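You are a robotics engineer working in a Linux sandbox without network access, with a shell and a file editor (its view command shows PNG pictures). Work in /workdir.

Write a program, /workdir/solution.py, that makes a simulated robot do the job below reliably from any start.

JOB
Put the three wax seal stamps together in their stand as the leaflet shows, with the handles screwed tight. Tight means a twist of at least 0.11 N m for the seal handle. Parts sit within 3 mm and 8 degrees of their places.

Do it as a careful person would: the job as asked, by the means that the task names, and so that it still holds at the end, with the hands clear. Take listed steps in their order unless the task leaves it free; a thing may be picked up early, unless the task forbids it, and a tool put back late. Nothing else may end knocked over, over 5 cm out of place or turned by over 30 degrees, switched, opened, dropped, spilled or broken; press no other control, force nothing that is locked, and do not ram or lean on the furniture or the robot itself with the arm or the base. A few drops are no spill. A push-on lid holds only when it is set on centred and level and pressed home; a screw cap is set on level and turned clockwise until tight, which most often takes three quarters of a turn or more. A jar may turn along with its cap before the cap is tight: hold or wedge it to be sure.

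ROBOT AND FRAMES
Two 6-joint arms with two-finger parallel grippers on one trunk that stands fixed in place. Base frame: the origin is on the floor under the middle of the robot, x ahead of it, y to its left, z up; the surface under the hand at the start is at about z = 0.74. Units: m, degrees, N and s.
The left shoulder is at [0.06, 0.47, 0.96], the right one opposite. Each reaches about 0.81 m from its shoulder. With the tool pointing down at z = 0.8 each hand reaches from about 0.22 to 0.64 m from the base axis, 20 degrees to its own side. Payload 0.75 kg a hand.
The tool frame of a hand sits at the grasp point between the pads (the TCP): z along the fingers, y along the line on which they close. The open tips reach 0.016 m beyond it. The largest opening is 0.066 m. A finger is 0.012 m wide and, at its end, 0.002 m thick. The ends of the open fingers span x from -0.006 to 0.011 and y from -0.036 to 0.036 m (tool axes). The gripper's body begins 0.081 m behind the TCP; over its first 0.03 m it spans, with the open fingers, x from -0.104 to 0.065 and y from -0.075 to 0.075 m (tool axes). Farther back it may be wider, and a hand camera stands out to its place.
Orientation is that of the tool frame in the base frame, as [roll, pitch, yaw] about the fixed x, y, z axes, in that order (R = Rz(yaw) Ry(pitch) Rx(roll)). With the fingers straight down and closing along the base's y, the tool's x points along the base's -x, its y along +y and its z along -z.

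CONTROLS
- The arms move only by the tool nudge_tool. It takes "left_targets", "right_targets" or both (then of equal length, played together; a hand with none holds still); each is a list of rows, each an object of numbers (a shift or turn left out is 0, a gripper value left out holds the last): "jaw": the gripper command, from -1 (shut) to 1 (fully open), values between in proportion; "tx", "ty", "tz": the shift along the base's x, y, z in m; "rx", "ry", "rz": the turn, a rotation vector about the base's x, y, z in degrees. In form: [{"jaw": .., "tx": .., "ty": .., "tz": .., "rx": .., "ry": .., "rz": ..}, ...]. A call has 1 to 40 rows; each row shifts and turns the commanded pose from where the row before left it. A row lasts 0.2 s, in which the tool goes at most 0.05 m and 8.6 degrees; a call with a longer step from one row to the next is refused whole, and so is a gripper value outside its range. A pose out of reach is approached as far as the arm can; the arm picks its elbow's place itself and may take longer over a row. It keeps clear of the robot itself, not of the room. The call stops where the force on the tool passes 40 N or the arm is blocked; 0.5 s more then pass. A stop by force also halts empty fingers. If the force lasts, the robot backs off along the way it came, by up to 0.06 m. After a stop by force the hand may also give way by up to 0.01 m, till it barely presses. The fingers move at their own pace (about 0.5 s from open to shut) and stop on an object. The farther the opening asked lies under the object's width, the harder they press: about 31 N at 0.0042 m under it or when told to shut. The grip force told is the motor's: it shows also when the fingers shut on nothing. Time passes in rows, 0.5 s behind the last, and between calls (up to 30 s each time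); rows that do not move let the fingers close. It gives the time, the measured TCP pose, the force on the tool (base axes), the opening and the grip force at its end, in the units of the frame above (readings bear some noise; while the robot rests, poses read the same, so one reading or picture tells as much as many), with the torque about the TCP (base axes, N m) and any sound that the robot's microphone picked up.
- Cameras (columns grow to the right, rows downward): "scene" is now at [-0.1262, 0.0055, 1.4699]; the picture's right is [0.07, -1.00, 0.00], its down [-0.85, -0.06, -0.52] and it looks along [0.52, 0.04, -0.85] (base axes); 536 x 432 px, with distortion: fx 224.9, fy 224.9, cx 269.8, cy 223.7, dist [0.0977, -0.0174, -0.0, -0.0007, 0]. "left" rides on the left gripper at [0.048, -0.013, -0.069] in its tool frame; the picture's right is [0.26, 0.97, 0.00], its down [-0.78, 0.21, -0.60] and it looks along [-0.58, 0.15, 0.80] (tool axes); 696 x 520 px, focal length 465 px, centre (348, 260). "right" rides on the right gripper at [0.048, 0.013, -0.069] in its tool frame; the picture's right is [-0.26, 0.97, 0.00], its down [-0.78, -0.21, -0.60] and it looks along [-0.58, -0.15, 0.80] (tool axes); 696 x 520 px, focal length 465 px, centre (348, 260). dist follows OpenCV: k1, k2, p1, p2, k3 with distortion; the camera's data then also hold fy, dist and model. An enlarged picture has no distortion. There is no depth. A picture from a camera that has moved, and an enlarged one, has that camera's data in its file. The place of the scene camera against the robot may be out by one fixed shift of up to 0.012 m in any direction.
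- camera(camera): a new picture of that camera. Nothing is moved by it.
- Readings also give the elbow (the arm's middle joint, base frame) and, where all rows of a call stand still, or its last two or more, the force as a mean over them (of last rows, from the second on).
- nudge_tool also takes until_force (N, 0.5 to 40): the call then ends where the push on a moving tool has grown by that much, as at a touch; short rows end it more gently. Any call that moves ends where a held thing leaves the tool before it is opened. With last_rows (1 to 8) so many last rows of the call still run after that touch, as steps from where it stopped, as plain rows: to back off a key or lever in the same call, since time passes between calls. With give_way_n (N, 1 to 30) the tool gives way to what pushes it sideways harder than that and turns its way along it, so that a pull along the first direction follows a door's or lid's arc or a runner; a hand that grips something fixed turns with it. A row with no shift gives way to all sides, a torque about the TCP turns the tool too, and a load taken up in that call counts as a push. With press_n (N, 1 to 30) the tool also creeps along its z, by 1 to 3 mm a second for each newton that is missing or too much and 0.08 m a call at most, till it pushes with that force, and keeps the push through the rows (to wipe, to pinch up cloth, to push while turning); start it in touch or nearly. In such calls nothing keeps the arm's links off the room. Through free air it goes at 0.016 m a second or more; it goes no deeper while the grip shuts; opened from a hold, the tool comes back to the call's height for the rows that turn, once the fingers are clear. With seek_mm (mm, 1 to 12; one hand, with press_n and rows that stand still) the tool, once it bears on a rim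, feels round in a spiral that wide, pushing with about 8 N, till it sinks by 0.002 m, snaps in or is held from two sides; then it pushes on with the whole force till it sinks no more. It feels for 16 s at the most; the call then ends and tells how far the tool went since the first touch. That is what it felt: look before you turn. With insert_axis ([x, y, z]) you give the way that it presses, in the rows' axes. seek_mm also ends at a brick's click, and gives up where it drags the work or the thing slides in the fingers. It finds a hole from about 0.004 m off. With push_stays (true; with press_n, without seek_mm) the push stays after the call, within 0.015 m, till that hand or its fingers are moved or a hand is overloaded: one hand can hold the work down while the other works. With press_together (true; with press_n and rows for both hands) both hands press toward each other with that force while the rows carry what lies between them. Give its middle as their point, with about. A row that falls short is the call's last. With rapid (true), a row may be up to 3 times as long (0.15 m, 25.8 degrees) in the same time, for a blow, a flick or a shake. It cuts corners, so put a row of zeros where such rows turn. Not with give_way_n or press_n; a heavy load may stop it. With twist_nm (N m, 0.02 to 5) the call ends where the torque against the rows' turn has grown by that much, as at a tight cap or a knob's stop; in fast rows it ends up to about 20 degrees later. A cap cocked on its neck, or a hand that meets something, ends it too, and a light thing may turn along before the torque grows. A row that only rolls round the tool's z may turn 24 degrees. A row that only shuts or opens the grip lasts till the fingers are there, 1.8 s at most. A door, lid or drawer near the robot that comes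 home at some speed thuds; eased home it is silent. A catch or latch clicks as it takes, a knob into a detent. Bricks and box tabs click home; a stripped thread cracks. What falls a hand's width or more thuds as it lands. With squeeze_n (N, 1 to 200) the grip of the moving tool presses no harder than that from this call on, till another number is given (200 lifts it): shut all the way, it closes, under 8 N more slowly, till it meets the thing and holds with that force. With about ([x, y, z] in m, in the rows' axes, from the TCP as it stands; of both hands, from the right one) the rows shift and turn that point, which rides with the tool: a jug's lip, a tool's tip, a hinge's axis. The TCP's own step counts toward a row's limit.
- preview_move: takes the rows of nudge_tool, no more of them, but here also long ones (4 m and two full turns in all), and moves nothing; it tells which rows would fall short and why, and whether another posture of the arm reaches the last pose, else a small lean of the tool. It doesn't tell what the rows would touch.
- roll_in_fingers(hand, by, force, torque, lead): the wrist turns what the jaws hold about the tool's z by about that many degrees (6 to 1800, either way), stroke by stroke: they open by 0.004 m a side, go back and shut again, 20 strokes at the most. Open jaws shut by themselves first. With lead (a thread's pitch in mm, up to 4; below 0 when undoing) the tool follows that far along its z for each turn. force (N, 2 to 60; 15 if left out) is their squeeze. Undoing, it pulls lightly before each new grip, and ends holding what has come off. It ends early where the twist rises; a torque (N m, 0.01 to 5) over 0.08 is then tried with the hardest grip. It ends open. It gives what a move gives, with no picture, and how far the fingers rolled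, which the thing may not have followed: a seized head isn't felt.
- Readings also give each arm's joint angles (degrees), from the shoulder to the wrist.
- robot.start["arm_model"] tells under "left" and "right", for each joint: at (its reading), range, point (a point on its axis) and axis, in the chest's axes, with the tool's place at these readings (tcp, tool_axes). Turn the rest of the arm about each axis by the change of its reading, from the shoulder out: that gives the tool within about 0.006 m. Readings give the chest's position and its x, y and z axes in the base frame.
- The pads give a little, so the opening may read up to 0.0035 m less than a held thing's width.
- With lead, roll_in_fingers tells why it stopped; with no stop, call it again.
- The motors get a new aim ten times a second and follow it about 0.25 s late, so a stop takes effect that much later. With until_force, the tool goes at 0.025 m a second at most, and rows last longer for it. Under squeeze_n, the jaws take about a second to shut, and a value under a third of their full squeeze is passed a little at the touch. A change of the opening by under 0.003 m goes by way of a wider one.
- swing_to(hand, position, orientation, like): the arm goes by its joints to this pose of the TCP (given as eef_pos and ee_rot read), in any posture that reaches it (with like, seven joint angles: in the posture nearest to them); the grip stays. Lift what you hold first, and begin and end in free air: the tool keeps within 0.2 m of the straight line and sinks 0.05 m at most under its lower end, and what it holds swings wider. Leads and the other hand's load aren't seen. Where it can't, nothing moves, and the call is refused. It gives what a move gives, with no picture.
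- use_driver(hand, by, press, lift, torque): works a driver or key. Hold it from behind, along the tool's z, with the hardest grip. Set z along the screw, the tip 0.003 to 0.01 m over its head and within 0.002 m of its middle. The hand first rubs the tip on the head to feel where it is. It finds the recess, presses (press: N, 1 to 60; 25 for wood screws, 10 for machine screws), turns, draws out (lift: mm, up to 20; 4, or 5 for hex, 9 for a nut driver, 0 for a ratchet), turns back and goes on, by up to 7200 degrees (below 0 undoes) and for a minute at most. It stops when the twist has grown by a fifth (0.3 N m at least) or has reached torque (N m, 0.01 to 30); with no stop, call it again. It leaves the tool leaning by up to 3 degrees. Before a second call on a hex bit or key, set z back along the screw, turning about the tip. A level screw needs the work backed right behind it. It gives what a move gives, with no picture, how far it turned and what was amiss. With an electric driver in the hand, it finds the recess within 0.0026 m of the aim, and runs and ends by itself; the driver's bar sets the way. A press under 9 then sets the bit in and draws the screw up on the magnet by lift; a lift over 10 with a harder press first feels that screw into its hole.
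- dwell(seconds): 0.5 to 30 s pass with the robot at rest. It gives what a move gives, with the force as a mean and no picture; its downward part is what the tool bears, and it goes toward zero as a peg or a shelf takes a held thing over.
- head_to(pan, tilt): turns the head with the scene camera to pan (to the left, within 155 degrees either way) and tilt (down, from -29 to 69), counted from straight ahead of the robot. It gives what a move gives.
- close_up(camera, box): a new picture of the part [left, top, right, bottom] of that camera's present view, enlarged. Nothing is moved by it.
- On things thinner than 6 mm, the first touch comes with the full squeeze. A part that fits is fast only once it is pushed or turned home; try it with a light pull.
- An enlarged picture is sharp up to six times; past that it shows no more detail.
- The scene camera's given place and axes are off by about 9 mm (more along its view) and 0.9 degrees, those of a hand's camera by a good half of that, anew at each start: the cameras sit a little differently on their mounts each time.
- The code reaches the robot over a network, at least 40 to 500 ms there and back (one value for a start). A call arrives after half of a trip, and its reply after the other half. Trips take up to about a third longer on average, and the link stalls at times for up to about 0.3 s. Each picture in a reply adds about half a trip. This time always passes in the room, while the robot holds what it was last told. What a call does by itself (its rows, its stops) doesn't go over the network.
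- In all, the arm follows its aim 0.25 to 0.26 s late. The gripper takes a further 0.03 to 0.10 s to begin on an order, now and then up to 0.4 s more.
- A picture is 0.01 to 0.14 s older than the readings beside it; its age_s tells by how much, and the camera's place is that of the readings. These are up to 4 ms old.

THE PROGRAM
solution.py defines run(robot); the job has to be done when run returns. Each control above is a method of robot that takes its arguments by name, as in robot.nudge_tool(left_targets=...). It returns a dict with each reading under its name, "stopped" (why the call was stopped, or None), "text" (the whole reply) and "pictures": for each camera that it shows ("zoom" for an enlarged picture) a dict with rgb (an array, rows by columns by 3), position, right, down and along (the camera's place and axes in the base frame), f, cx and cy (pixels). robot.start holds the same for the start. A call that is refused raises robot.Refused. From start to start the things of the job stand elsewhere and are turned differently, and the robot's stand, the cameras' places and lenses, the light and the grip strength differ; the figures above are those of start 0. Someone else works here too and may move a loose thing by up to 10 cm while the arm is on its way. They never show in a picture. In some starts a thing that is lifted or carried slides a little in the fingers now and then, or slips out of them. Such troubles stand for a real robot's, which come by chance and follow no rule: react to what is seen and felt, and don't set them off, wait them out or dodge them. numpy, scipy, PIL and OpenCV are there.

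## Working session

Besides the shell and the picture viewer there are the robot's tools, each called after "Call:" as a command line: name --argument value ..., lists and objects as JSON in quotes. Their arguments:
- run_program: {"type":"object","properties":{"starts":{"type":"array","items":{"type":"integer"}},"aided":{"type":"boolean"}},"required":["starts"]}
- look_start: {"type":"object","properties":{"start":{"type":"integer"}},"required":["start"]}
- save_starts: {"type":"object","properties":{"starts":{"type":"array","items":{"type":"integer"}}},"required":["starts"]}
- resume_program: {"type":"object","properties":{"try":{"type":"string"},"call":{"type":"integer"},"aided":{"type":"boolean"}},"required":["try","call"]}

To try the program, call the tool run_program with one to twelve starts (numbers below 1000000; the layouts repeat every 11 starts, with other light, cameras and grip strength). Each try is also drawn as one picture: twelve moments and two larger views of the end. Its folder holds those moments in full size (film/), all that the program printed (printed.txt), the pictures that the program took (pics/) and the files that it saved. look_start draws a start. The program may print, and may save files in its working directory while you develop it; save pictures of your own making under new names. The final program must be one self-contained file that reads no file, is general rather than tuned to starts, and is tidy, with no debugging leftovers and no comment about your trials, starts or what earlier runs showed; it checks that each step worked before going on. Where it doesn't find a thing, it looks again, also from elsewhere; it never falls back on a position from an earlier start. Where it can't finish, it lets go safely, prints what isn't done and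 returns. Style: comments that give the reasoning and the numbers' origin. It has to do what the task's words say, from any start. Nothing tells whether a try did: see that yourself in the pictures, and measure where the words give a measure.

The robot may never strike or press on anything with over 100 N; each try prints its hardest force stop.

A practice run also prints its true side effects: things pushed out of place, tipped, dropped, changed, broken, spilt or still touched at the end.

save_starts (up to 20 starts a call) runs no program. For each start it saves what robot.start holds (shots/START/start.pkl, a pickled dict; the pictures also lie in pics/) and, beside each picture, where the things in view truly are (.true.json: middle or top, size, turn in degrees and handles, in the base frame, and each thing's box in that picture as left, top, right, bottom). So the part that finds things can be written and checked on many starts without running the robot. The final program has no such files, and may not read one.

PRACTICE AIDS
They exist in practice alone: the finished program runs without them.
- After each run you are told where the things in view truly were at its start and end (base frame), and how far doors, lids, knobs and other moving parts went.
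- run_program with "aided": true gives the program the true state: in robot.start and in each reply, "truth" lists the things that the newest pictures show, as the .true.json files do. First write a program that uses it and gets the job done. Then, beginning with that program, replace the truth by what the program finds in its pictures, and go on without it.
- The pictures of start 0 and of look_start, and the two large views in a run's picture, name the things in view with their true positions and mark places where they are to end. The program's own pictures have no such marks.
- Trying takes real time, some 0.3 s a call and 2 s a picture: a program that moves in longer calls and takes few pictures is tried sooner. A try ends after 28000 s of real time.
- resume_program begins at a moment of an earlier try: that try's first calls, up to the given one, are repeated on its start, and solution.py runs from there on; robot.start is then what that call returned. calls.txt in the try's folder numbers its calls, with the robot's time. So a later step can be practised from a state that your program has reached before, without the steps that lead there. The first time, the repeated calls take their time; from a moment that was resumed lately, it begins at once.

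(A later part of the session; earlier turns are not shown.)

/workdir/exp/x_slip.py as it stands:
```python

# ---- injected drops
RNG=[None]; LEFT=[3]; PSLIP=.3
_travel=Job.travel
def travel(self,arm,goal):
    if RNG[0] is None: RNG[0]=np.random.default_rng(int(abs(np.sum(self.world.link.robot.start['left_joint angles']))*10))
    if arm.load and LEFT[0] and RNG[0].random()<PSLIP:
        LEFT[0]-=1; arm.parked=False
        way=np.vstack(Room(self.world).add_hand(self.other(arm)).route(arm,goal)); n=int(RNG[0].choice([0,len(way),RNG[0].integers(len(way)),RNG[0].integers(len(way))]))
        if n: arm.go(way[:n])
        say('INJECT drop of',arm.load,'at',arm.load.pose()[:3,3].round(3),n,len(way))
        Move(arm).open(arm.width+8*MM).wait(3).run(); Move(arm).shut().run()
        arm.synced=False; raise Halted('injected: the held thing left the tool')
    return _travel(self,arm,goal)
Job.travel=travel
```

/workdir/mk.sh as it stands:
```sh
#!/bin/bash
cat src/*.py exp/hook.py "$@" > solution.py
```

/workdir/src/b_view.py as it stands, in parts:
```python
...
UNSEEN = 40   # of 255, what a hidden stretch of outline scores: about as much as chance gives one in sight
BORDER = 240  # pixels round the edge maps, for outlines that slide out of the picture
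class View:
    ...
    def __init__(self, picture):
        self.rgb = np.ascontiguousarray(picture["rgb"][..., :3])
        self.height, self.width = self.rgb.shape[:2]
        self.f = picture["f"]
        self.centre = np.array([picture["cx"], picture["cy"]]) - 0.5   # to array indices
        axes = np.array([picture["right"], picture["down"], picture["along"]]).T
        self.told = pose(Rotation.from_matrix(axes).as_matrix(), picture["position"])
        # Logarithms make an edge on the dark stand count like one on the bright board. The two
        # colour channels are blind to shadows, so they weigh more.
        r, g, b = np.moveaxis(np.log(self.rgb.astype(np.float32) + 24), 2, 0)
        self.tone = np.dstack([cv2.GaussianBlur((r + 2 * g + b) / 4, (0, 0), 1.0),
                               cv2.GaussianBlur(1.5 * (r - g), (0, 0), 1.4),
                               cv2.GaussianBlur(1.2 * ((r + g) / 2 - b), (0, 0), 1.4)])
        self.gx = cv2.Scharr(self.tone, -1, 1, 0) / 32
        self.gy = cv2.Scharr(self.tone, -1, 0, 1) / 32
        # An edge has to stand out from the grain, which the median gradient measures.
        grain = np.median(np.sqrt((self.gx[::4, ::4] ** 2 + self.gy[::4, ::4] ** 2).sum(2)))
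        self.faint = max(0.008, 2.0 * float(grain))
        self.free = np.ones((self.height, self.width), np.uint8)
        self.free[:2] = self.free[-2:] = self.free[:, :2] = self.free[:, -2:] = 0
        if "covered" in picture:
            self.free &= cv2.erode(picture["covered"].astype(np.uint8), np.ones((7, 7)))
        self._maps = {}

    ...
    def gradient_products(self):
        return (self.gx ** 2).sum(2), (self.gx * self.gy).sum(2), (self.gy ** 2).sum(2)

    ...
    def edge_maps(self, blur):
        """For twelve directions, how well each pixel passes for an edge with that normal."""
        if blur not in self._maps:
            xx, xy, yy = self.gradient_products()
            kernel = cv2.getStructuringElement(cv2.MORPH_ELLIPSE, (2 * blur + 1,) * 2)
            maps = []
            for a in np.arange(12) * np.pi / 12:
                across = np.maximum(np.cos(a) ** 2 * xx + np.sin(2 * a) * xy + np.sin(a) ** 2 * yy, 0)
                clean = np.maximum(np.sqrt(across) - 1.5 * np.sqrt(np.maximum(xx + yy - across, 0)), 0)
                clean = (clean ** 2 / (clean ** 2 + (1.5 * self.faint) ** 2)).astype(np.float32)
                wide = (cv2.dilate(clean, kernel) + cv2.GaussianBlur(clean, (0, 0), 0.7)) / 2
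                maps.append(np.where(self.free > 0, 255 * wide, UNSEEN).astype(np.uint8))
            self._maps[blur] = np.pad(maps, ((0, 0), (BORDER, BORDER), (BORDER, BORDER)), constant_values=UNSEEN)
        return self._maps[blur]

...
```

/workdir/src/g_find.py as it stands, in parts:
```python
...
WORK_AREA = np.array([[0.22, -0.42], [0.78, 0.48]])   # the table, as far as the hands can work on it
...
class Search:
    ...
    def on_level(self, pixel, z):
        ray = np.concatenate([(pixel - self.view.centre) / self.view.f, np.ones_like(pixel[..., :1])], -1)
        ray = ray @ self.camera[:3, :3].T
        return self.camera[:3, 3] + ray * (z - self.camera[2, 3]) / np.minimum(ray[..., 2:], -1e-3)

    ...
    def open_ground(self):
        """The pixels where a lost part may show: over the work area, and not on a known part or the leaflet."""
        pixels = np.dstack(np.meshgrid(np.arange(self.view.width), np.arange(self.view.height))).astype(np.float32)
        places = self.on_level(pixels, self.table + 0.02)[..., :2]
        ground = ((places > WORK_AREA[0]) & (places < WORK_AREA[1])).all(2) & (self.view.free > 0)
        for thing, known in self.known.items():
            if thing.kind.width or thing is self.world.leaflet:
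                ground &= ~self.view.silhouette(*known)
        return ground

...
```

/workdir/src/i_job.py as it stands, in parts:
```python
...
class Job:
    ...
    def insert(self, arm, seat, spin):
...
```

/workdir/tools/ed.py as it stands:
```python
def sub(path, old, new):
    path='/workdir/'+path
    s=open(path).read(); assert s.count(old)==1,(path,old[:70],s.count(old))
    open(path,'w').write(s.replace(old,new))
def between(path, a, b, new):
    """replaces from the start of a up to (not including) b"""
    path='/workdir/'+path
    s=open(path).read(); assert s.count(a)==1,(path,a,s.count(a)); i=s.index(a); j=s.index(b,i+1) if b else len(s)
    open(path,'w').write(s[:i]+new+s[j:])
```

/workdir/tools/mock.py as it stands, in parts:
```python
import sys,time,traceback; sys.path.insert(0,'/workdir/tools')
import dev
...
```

```bash
cd /workdir; ls -la runs/027_start36 runs/027_start36/pics | head -50; cat runs/027_start36/printed.txt | tail -20; cat runs/027_start36/dbg.txt | cut -c1-170; tail -5 runs/027_start36/calls.txt | cut -c1-200; dmesg 2>/dev/null | tail -5; free -m
```

```text
runs/027_start36:
total 3552
drwxr-xr-x  4 agent agent    4096 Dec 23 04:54 .
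drwxr-xr-x 69 agent agent    4096 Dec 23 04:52 ..
-rw-r--r--  1 agent agent     276 Jan  1  1970 calls.txt
-rw-r--r--  1 agent agent     101 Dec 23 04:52 dbg.txt
drwxr-xr-x  2 agent agent    4096 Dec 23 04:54 film
-rw-r--r--  1 agent agent  615144 Jan  1  1970 film.png
drwxr-xr-x  2 agent agent    4096 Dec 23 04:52 pics
-rw-r--r--  1 agent agent       0 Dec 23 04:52 printed.txt
-rw-r--r--  1 agent agent  118424 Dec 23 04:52 solution.py
-rw-r--r--  1 agent agent 2872453 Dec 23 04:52 start.pkl

runs/027_start36/pics:
total 4648
drwxr-xr-x 2 agent agent   4096 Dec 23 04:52 .
drwxr-xr-x 4 agent agent   4096 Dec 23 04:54 ..
-rw-r--r-- 1 agent agent    198 Jan  1  1970 000_left.json
-rw-r--r-- 1 agent agent 454643 Jan  1  1970 000_left.png
-rw-r--r-- 1 agent agent    200 Jan  1  1970 000_right.json
-rw-r--r-- 1 agent agent 385524 Jan  1  1970 000_right.png
-rw-r--r-- 1 agent agent    274 Jan  1  1970 000_scene.json
-rw-r--r-- 1 agent agent 296376 Jan  1  1970 000_scene.png
-rw-r--r-- 1 agent agent    270 Jan  1  1970 004_scene.json
-rw-r--r-- 1 agent agent 287619 Jan  1  1970 004_scene.png
-rw-r--r-- 1 agent agent    195 Jan  1  1970 005_zoom.json
-rw-r--r-- 1 agent agent 287844 Jan  1  1970 005_zoom.png
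-rw-r--r-- 1 agent agent    195 Jan  1  1970 006_zoom.json
-rw-r--r-- 1 agent agent 267126 Jan  1  1970 006_zoom.png
-rw-r--r-- 1 agent agent    196 Jan  1  1970 007_zoom.json
-rw-r--r-- 1 agent agent 256620 Jan  1  1970 007_zoom.png
-rw-r--r-- 1 agent agent    194 Jan  1  1970 008_zoom.json
-rw-r--r-- 1 agent agent 277376 Jan  1  1970 008_zoom.png
-rw-r--r-- 1 agent agent    194 Jan  1  1970 009_zoom.json
-rw-r--r-- 1 agent agent 269955 Jan  1  1970 009_zoom.png
-rw-r--r-- 1 agent agent    195 Jan  1  1970 010_zoom.json
-rw-r--r-- 1 agent agent 253619 Jan  1  1970 010_zoom.png
-rw-r--r-- 1 agent agent    193 Jan  1  1970 011_zoom.json
-rw-r--r-- 1 agent agent 309763 Jan  1  1970 011_zoom.png
-rw-r--r-- 1 agent agent    193 Jan  1  1970 012_zoom.json
-rw-r--r-- 1 agent agent 275109 Jan  1  1970 012_zoom.png
-rw-r--r-- 1 agent agent    194 Jan  1  1970 013_zoom.json
-rw-r--r-- 1 agent agent 252849 Jan  1  1970 013_zoom.png
-rw-r--r-- 1 agent agent    194 Jan  1  1970 014_zoom.json
-rw-r--r-- 1 agent agent 262620 Jan  1  1970 014_zoom.png
-rw-r--r-- 1 agent agent    195 Jan  1  1970 015_zoom.json
-rw-r--r-- 1 agent agent 262547 Jan  1  1970 015_zoom.png
-rw-r--r-- 1 agent agent    196 Jan  1  1970 016_zoom.json
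-rw-r--r-- 1 agent agent 252939 Jan  1  1970 016_zoom.png
[16 4s]     see True #1 s stand sup 0.75 n 628 sur 3.5 d [-11.   -0.6  11.2  -0.6   0.5  -0.6] 0.0s 
12 6.2 s close_up
13 6.4 s close_up
14 6.6 s close_up
15 6.8 s close_up
16 7.0 s close_up
               total        used        free      shared  buff/cache   available
Mem:            3984         358        3603          13         245        3626
Swap:              0           0           0
```

```bash
cd /workdir && cat > /tmp/e4.py <<'E'
import sys; sys.path.insert(0,'/workdir/tools')
from ed import *
b,g='src/b_view.py','src/g_find.py'
between(b,'''            maps = []
''','''        return self._maps[blur]''','''            maps = np.full((12, self.height + 2 * BORDER, self.width + 2 * BORDER), UNSEEN, np.uint8)
            for a, edges in zip(np.arange(12, dtype=np.float32) * np.pi / 12, maps[:, BORDER:-BORDER, BORDER:-BORDER]):
                across = np.maximum(np.cos(a) ** 2 * xx + np.sin(2 * a) * xy + np.sin(a) ** 2 * yy, 0)
                clean = np.maximum(np.sqrt(across) - 1.5 * np.sqrt(np.maximum(xx + yy - across, 0)), 0) ** 2
                clean /= clean + (1.5 * self.faint) ** 2
                clean = (cv2.dilate(clean, kernel) + cv2.GaussianBlur(clean, (0, 0), 0.7)) / 2
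                edges[:] = np.where(self.free > 0, 255 * clean, UNSEEN)
            self._maps[blur] = maps
''')
sub(g,'''        pixels = np.dstack(np.meshgrid(np.arange(self.view.width), np.arange(self.view.height))).astype(np.float32)
        places = self.on_level(pixels, self.table + 0.02)[..., :2]
        ground = ((places > WORK_AREA[0]) & (places < WORK_AREA[1])).all(2) & (self.view.free > 0)
''','''        width, height = self.view.width, self.view.height
        coarse = np.dstack(np.meshgrid(np.arange(0, width, 4), np.arange(0, height, 4))) + 1.5
        places = self.on_level(coarse, self.table + 0.02)[..., :2]
        inside = ((places > WORK_AREA[0]) & (places < WORK_AREA[1])).all(2)
        ground = inside.repeat(4, 0).repeat(4, 1)[:height, :width] & (self.view.free > 0)
''')
sub(b,'''        return (self.gx ** 2).sum(2), (self.gx * self.gy).sum(2), (self.gy ** 2).sum(2)''',
'''        pairs = (self.gx, self.gx), (self.gx, self.gy), (self.gy, self.gy)
        return [np.einsum("ijk,ijk->ij", a, b) for a, b in pairs]''')
sub(b,'''        self.gx = cv2.Scharr(self.tone, -1, 1, 0) / 32
        self.gy = cv2.Scharr(self.tone, -1, 0, 1) / 32
''','''        self.gx = cv2.Scharr(self.tone, -1, 1, 0, scale=1 / 32)
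        self.gy = cv2.Scharr(self.tone, -1, 0, 1, scale=1 / 32)
''')
E
python3 /tmp/e4.py; python3 tools/mem.py 027_start36; python3 -c "import numpy; print(numpy.__version__)"
```

```text
import         peak 87 MB now 87 MB cpu 0.5
stitched (1270, 2081, 3) peak 210 MB now 111 MB cpu 1.1
view           peak 243 MB now 243 MB cpu 1.2
search         peak 293 MB now 293 MB cpu 1.3
stand          peak 385 MB now 316 MB cpu 2.6
board          peak 438 MB now 368 MB cpu 3.1
leaflet        peak 438 MB now 380 MB cpu 4.4
ground         peak 438 MB now 380 MB cpu 4.4
parts          peak 448 MB now 388 MB cpu 11.9
square die (array([ 0.6 , -0.26,  0.75]), 0)
hexagonal die (array([ 0.55, -0.25,  0.75]), 0)
oblong die (array([0.47, 0.23, 0.75]), 0)
collar (array([0.46, 0.04, 0.75]), 0)
collar (array([0.44, 0.1 , 0.75]), 91)
collar (array([0.65, 0.12, 0.75]), 0)
red handle (array([ 0.65, -0.19,  0.75]), 85)
teal handle (array([0.53, 0.27, 0.74]), 0)
yellow handle (array([0.37, 0.  , 0.74]), 0)
2.3.5
```

```bash
cd /workdir; ./mk.sh exp/x_slip.py
```

```text
(no output)
```

Call:
run_program --starts '[36,45,46,48,49,52,53,54]' --aided true

```text
start 36: the program ran to its end; ended at 1090 s after 558 calls; force stops 0; side effects: none; picture: runs/028_start36/film.png
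truly, at the start (base frame, m): square seal die middle [0.62, -0.265, 0.77], turned 174.0 degrees; seal collar middle [0.661, 0.12, 0.755], turned 162.0 degrees; hexagonal seal die middle [0.565, -0.248, 0.77], turned 43.0 degrees; seal collar middle [0.447, 0.098, 0.748], turned 89.0 degrees; oblong seal die middle [0.488, 0.232, 0.77], turned -146.0 degrees; seal collar middle [0.479, 0.038, 0.755], turned 15.0 degrees; seal handle middle [0.695, -0.19, 0.755], turned 95.0 degrees; seal handle middle [0.548, 0.269, 0.776], turned -19.0 degrees; seal handle middle [0.383, 0.001, 0.776], turned 29.0 degrees; seal project board middle [0.565, -0.03, 0.748], turned -90.0 degrees; seal stand middle [0.59, -0.03, 0.76], turned -90.0 degrees
truly, at the end (base frame, m): square seal die middle [0.54, -0.057, 0.758], turned 35.0 degrees; seal collar middle [0.593, -0.028, 0.792], turned 110.0 degrees; hexagonal seal die middle [0.592, -0.028, 0.786], turned 25.0 degrees; seal collar middle [0.447, 0.098, 0.748], turned 89.0 degrees; oblong seal die middle [0.592, -0.088, 0.786], turned 88.0 degrees; seal collar middle [0.592, -0.088, 0.792], turned -8.0 degrees; seal handle middle [0.696, -0.189, 0.755], turned 94.0 degrees; seal handle middle [0.592, -0.028, 0.835], turned -65.0 degrees; seal handle middle [0.592, -0.088, 0.835], turned 47.0 degrees
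Trouble: injected: the held thing left the tool.
Trouble: the square die isn't in the fingers.
Trouble: the square die is out of reach.
Trouble: the square die is out of reach.
Trouble: injected: the held thing left the tool.
Trouble: the hexagonal die isn't where it was.
Trouble: the square die isn't in the fingers.
Trouble: the square die isn't in the fingers.
Trouble: the square die isn't in the fingers.
Not done: square die, collar, red handle
sim 1088 s, 558 calls, 230 pictures, cpu 165

start 45: the program ran to its end; ended at 1189 s after 540 calls; force stops 0; side effects: none; picture: runs/028_start45/film.png
truly, at the start (base frame, m): square seal die middle [0.374, -0.067, 0.761], turned -110.0 degrees; seal collar middle [0.667, 0.317, 0.746], turned -123.0 degrees; hexagonal seal die middle [0.602, 0.198, 0.77], turned 109.0 degrees; seal collar middle [0.478, 0.22, 0.755], turned 77.0 degrees; oblong seal die middle [0.365, 0.316, 0.761], turned 23.0 degrees; seal collar middle [0.622, -0.273, 0.746], turned 40.0 degrees; seal handle middle [0.598, -0.212, 0.785], turned -34.0 degrees; seal handle middle [0.373, 0.188, 0.776], turned -17.0 degrees; seal handle middle [0.52, -0.136, 0.785], turned 78.0 degrees; seal project board middle [0.515, 0.02, 0.748], turned -90.0 degrees; seal stand middle [0.54, 0.02, 0.76], turned -90.0 degrees
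truly, at the end (base frame, m): square seal die middle [0.541, 0.08, 0.786], turned -93.0 degrees; hexagonal seal die middle [0.54, 0.02, 0.786], turned 85.0 degrees; seal collar middle [0.541, 0.081, 0.792], turned 37.0 degrees; oblong seal die middle [0.54, -0.04, 0.786], turned -92.0 degrees; seal handle middle [0.541, 0.08, 0.835], turned 31.0 degrees; seal handle middle [0.54, 0.02, 0.835], turned -98.0 degrees; seal handle middle [0.54, -0.04, 0.835], turned 69.0 degrees
Trouble: injected: the held thing left the tool.
Trouble: injected: the held thing left the tool.
Trouble: injected: the held thing left the tool.
All three stamps stand assembled and tight.
sim 1188 s, 540 calls, 142 pictures, cpu 95

start 46: the program ran to its end; ended at 1225 s after 573 calls; force stops 0; side effects: none; picture: runs/028_start46/film.png
truly, at the start (base frame, m): square seal die middle [0.549, -0.187, 0.77], turned -33.0 degrees; seal collar middle [0.384, 0.237, 0.746], turned 91.0 degrees; hexagonal seal die middle [0.58, 0.274, 0.77], turned 142.0 degrees; seal collar middle [0.481, -0.114, 0.755], turned -114.0 degrees; oblong seal die middle [0.345, 0.102, 0.761], turned 65.0 degrees; seal collar middle [0.439, -0.243, 0.755], turned 130.0 degrees; seal handle middle [0.379, -0.062, 0.753], turned 85.0 degrees; seal handle middle [0.315, 0.266, 0.776], turned 136.0 degrees; seal handle middle [0.452, 0.16, 0.785], turned 116.0 degrees; seal project board middle [0.515, 0.02, 0.748], turned -90.0 degrees; seal stand middle [0.54, 0.02, 0.76], turned -90.0 degrees
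truly, at the end (base frame, m): square seal die middle [0.54, 0.081, 0.786], turned -93.0 degrees; hexagonal seal die middle [0.54, 0.021, 0.786], turned 145.0 degrees; oblong seal die middle [0.54, -0.039, 0.786], turned 88.0 degrees; seal handle middle [0.54, 0.081, 0.835], turned 23.0 degrees; seal handle middle [0.54, 0.021, 0.835], turned -146.0 degrees; seal handle middle [0.54, -0.039, 0.835], turned 54.0 degrees
Trouble: injected: the held thing left the tool.
Trouble: injected: the held thing left the tool.
Trouble: injected: the held thing left the tool.
All three stamps stand assembled and tight.
sim 1224 s, 573 calls, 153 pictures, cpu 120

start 48: the program ran to its end; ended at 1114 s after 487 calls; force stops 0; side effects: none; picture: runs/028_start48/film.png
truly, at the start (base frame, m): square seal die middle [0.476, 0.341, 0.761], turned -168.0 degrees; seal collar middle [0.438, 0.26, 0.755], turned 54.0 degrees; hexagonal seal die middle [0.631, -0.16, 0.765], turned -112.0 degrees; seal collar middle [0.508, -0.132, 0.755], turned 17.0 degrees; oblong seal die middle [0.59, 0.185, 0.77], turned 74.0 degrees; seal collar middle [0.383, 0.066, 0.746], turned -170.0 degrees; seal handle middle [0.535, -0.281, 0.754], turned -3.0 degrees; seal handle middle [0.354, 0.202, 0.776], turned 101.0 degrees; seal handle middle [0.305, -0.149, 0.776], turned -104.0 degrees; seal project board middle [0.515, 0.02, 0.748], turned -90.0 degrees; seal stand middle [0.54, 0.02, 0.76], turned -90.0 degrees
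truly, at the end (base frame, m): square seal die middle [0.54, 0.079, 0.786], turned 180.0 degrees; seal collar middle [0.541, 0.079, 0.792], turned 29.0 degrees; oblong seal die middle [0.54, -0.04, 0.786], turned 88.0 degrees; seal handle middle [0.228, -0.1, 0.752], turned -148.0 degrees; seal handle middle [0.54, 0.02, 0.835], turned 37.0 degrees; seal handle middle [0.54, -0.04, 0.835], turned -79.0 degrees
Trouble: injected: the held thing left the tool.
Trouble: the red handle is out of reach.
Trouble: the red handle is out of reach.
Trouble: the red handle is out of reach.
Trouble: injected: the held thing left the tool.
Not done: red handle
sim 1110 s, 487 calls, 153 pictures, cpu 91

start 49: the program ran to its end; ended at 1476 s after 704 calls; force stops 0; side effects: none; picture: runs/028_start49/film.png
truly, at the start (base frame, m): square seal die middle [0.612, -0.237, 0.77], turned -47.0 degrees; seal collar middle [0.628, -0.099, 0.746], turned 137.0 degrees; hexagonal seal die middle [0.51, 0.369, 0.761], turned -174.0 degrees; seal collar middle [0.596, 0.319, 0.746], turned 15.0 degrees; oblong seal die middle [0.337, 0.117, 0.761], turned -145.0 degrees; seal collar middle [0.604, -0.191, 0.755], turned 53.0 degrees; seal handle middle [0.457, 0.028, 0.785], turned 5.0 degrees; seal handle middle [0.523, 0.27, 0.785], turned 101.0 degrees; seal handle middle [0.445, -0.281, 0.753], turned 0.0 degrees; seal project board middle [0.515, 0.02, 0.748], turned -90.0 degrees; seal stand middle [0.54, 0.02, 0.76], turned -90.0 degrees
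truly, at the end (base frame, m): square seal die middle [0.54, 0.08, 0.786], turned -93.0 degrees; hexagonal seal die middle [0.539, 0.02, 0.786], turned -155.0 degrees; oblong seal die middle [0.539, -0.04, 0.786], turned -92.0 degrees; seal handle middle [0.54, 0.08, 0.835], turned 178.0 degrees; seal handle middle [0.539, 0.02, 0.835], turned 52.0 degrees; seal handle middle [0.539, -0.04, 0.835], turned 175.0 degrees
Trouble: the square die isn't where it was.
Trouble: injected: the held thing left the tool.
Trouble: injected: the held thing left the tool.
Trouble: injected: the held thing left the tool.
All three stamps stand assembled and tight.
sim 1474 s, 704 calls, 190 pictures, cpu 124

start 52: the program ran to its end; ended at 1423 s after 641 calls; force stops 0; side effects: none; picture: runs/028_start52/film.png
truly, at the start (base frame, m): square seal die middle [0.408, 0.143, 0.761], turned 114.0 degrees; seal collar middle [0.537, -0.104, 0.755], turned -111.0 degrees; hexagonal seal die middle [0.416, -0.178, 0.761], turned 40.0 degrees; seal collar middle [0.58, 0.378, 0.746], turned -174.0 degrees; oblong seal die middle [0.604, 0.33, 0.761], turned -121.0 degrees; seal collar middle [0.682, 0.12, 0.748], turned -91.0 degrees; seal handle middle [0.504, -0.048, 0.785], turned -34.0 degrees; seal handle middle [0.424, 0.01, 0.776], turned 61.0 degrees; seal handle middle [0.552, -0.174, 0.785], turned 72.0 degrees; seal project board middle [0.565, 0.02, 0.748], turned -90.0 degrees; seal stand middle [0.59, 0.02, 0.76], turned -90.0 degrees
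truly, at the end (base frame, m): square seal die middle [0.59, 0.081, 0.786], turned 87.0 degrees; hexagonal seal die middle [0.59, 0.021, 0.786], turned 85.0 degrees; oblong seal die middle [0.59, -0.04, 0.786], turned -92.0 degrees; seal handle middle [0.59, 0.081, 0.835], turned -17.0 degrees; seal handle middle [0.59, 0.021, 0.835], turned 123.0 degrees; seal handle middle [0.59, -0.04, 0.835], turned 123.0 degrees
Trouble: injected: the held thing left the tool.
Trouble: injected: the held thing left the tool.
Trouble: injected: the held thing left the tool.
All three stamps stand assembled and tight.
sim 1419 s, 641 calls, 166 pictures, cpu 118

start 53: the program ran to its end; ended at 1265 s after 578 calls; force stops 0; side effects: none; picture: runs/028_start53/film.png
truly, at the start (base frame, m): square seal die middle [0.422, 0.182, 0.77], turned 87.0 degrees; seal collar middle [0.626, 0.276, 0.748], turned -92.0 degrees; hexagonal seal die middle [0.57, -0.204, 0.77], turned -84.0 degrees; seal collar middle [0.519, 0.284, 0.755], turned -56.0 degrees; oblong seal die middle [0.498, 0.226, 0.77], turned -77.0 degrees; seal collar middle [0.641, -0.131, 0.746], turned 112.0 degrees; seal handle middle [0.336, 0.004, 0.776], turned 31.0 degrees; seal handle middle [0.365, 0.231, 0.776], turned -146.0 degrees; seal handle middle [0.367, -0.19, 0.776], turned -23.0 degrees; seal project board middle [0.515, 0.02, 0.748], turned -90.0 degrees; seal stand middle [0.54, 0.02, 0.76], turned -90.0 degrees
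truly, at the end (base frame, m): square seal die middle [0.54, 0.081, 0.786], turned 87.0 degrees; hexagonal seal die middle [0.54, 0.021, 0.786], turned -95.0 degrees; oblong seal die middle [0.54, -0.039, 0.786], turned -92.0 degrees; seal handle middle [0.54, 0.081, 0.835], turned 40.0 degrees; seal handle middle [0.54, 0.021, 0.835], turned 149.0 degrees; seal handle middle [0.54, -0.039, 0.835], turned -102.0 degrees
Trouble: injected: the held thing left the tool.
Trouble: injected: the held thing left the tool.
All three stamps stand assembled and tight.
sim 1263 s, 578 calls, 161 pictures, cpu 105

start 54: the program ran to its end; ended at 468 s after 289 calls; force stops 0; side effects: none; picture: runs/028_start54/film.png
truly, at the start (base frame, m): square seal die middle [0.381, -0.197, 0.761], turned 126.0 degrees; seal collar middle [0.399, 0.076, 0.748], turned 87.0 degrees; hexagonal seal die middle [0.606, -0.084, 0.77], turned 104.0 degrees; seal collar middle [0.595, 0.153, 0.755], turned -110.0 degrees; oblong seal die middle [0.416, 0.236, 0.761], turned -100.0 degrees; seal collar middle [0.542, -0.225, 0.755], turned -77.0 degrees; seal handle middle [0.572, -0.281, 0.785], turned 169.0 degrees; seal handle middle [0.521, 0.176, 0.785], turned -109.0 degrees; seal handle middle [0.353, -0.278, 0.776], turned 11.0 degrees; seal stand middle [0.54, -0.08, 0.76], turned -90.0 degrees; seal project board middle [0.515, -0.08, 0.748], turned -90.0 degrees; wax seal leaflet middle [0.792, -0.094, 0.873], turned -93.0 degrees
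truly, at the end (base frame, m): square seal die middle [0.54, -0.021, 0.786], turned -179.0 degrees; seal collar middle [0.399, 0.076, 0.748], turned 87.0 degrees; hexagonal seal die middle [0.628, -0.079, 0.755], turned 95.0 degrees; oblong seal die middle [0.54, -0.14, 0.786], turned 90.0 degrees; seal handle middle [0.572, -0.281, 0.785], turned 169.0 degrees; seal handle middle [0.521, 0.176, 0.785], turned -109.0 degrees; seal handle middle [0.353, -0.278, 0.776], turned 11.0 degrees; seal stand middle [0.54, -0.081, 0.76], turned -90.0 degrees; seal project board middle [0.515, -0.08, 0.748], turned -90.0 degrees; wax seal leaflet middle [0.792, -0.094, 0.873], turned -93.0 degrees
Trouble: injected: the held thing left the tool.
Trouble: injected: the held thing left the tool.
Trouble: injected: the held thing left the tool.
Trouble: the hexagonal die is out of reach.
Trouble: the hexagonal die isn't where it was.
Trouble: the hexagonal die isn't where it was.
Trouble: the hexagonal die isn't where it was.
Trouble: the hexagonal die isn't where it was.
Trouble: the hexagonal die isn't where it was.
Trouble: the hexagonal die isn't where it was.
Trouble: the hexagonal die isn't where it was.
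ENOUGH
sim 468 s, 289 calls, 142 pictures, cpu 91
```

```bash
cd /workdir && ls && ls runs | tail -20 && wc -l src/*.py
```

```text
cases
dbg.txt
exp
mk.sh
pics
runs
shots
solution.py
src
src_020
src_024
src_v2
start0
tools
027_start33
027_start34
027_start35
027_start36
027_start37
027_start38
027_start39
027_start40
027_start41
027_start42
027_start43
027_start44
028_start36
028_start45
028_start46
028_start48
028_start49
028_start52
028_start53
028_start54
   235 src/a_geom.py
   212 src/b_view.py
   146 src/c_things.py
    77 src/d_belief.py
   271 src/e_arm.py
   199 src/f_world.py
   176 src/g_find.py
   295 src/h_plan.py
   549 src/i_job.py
  2160 total
```

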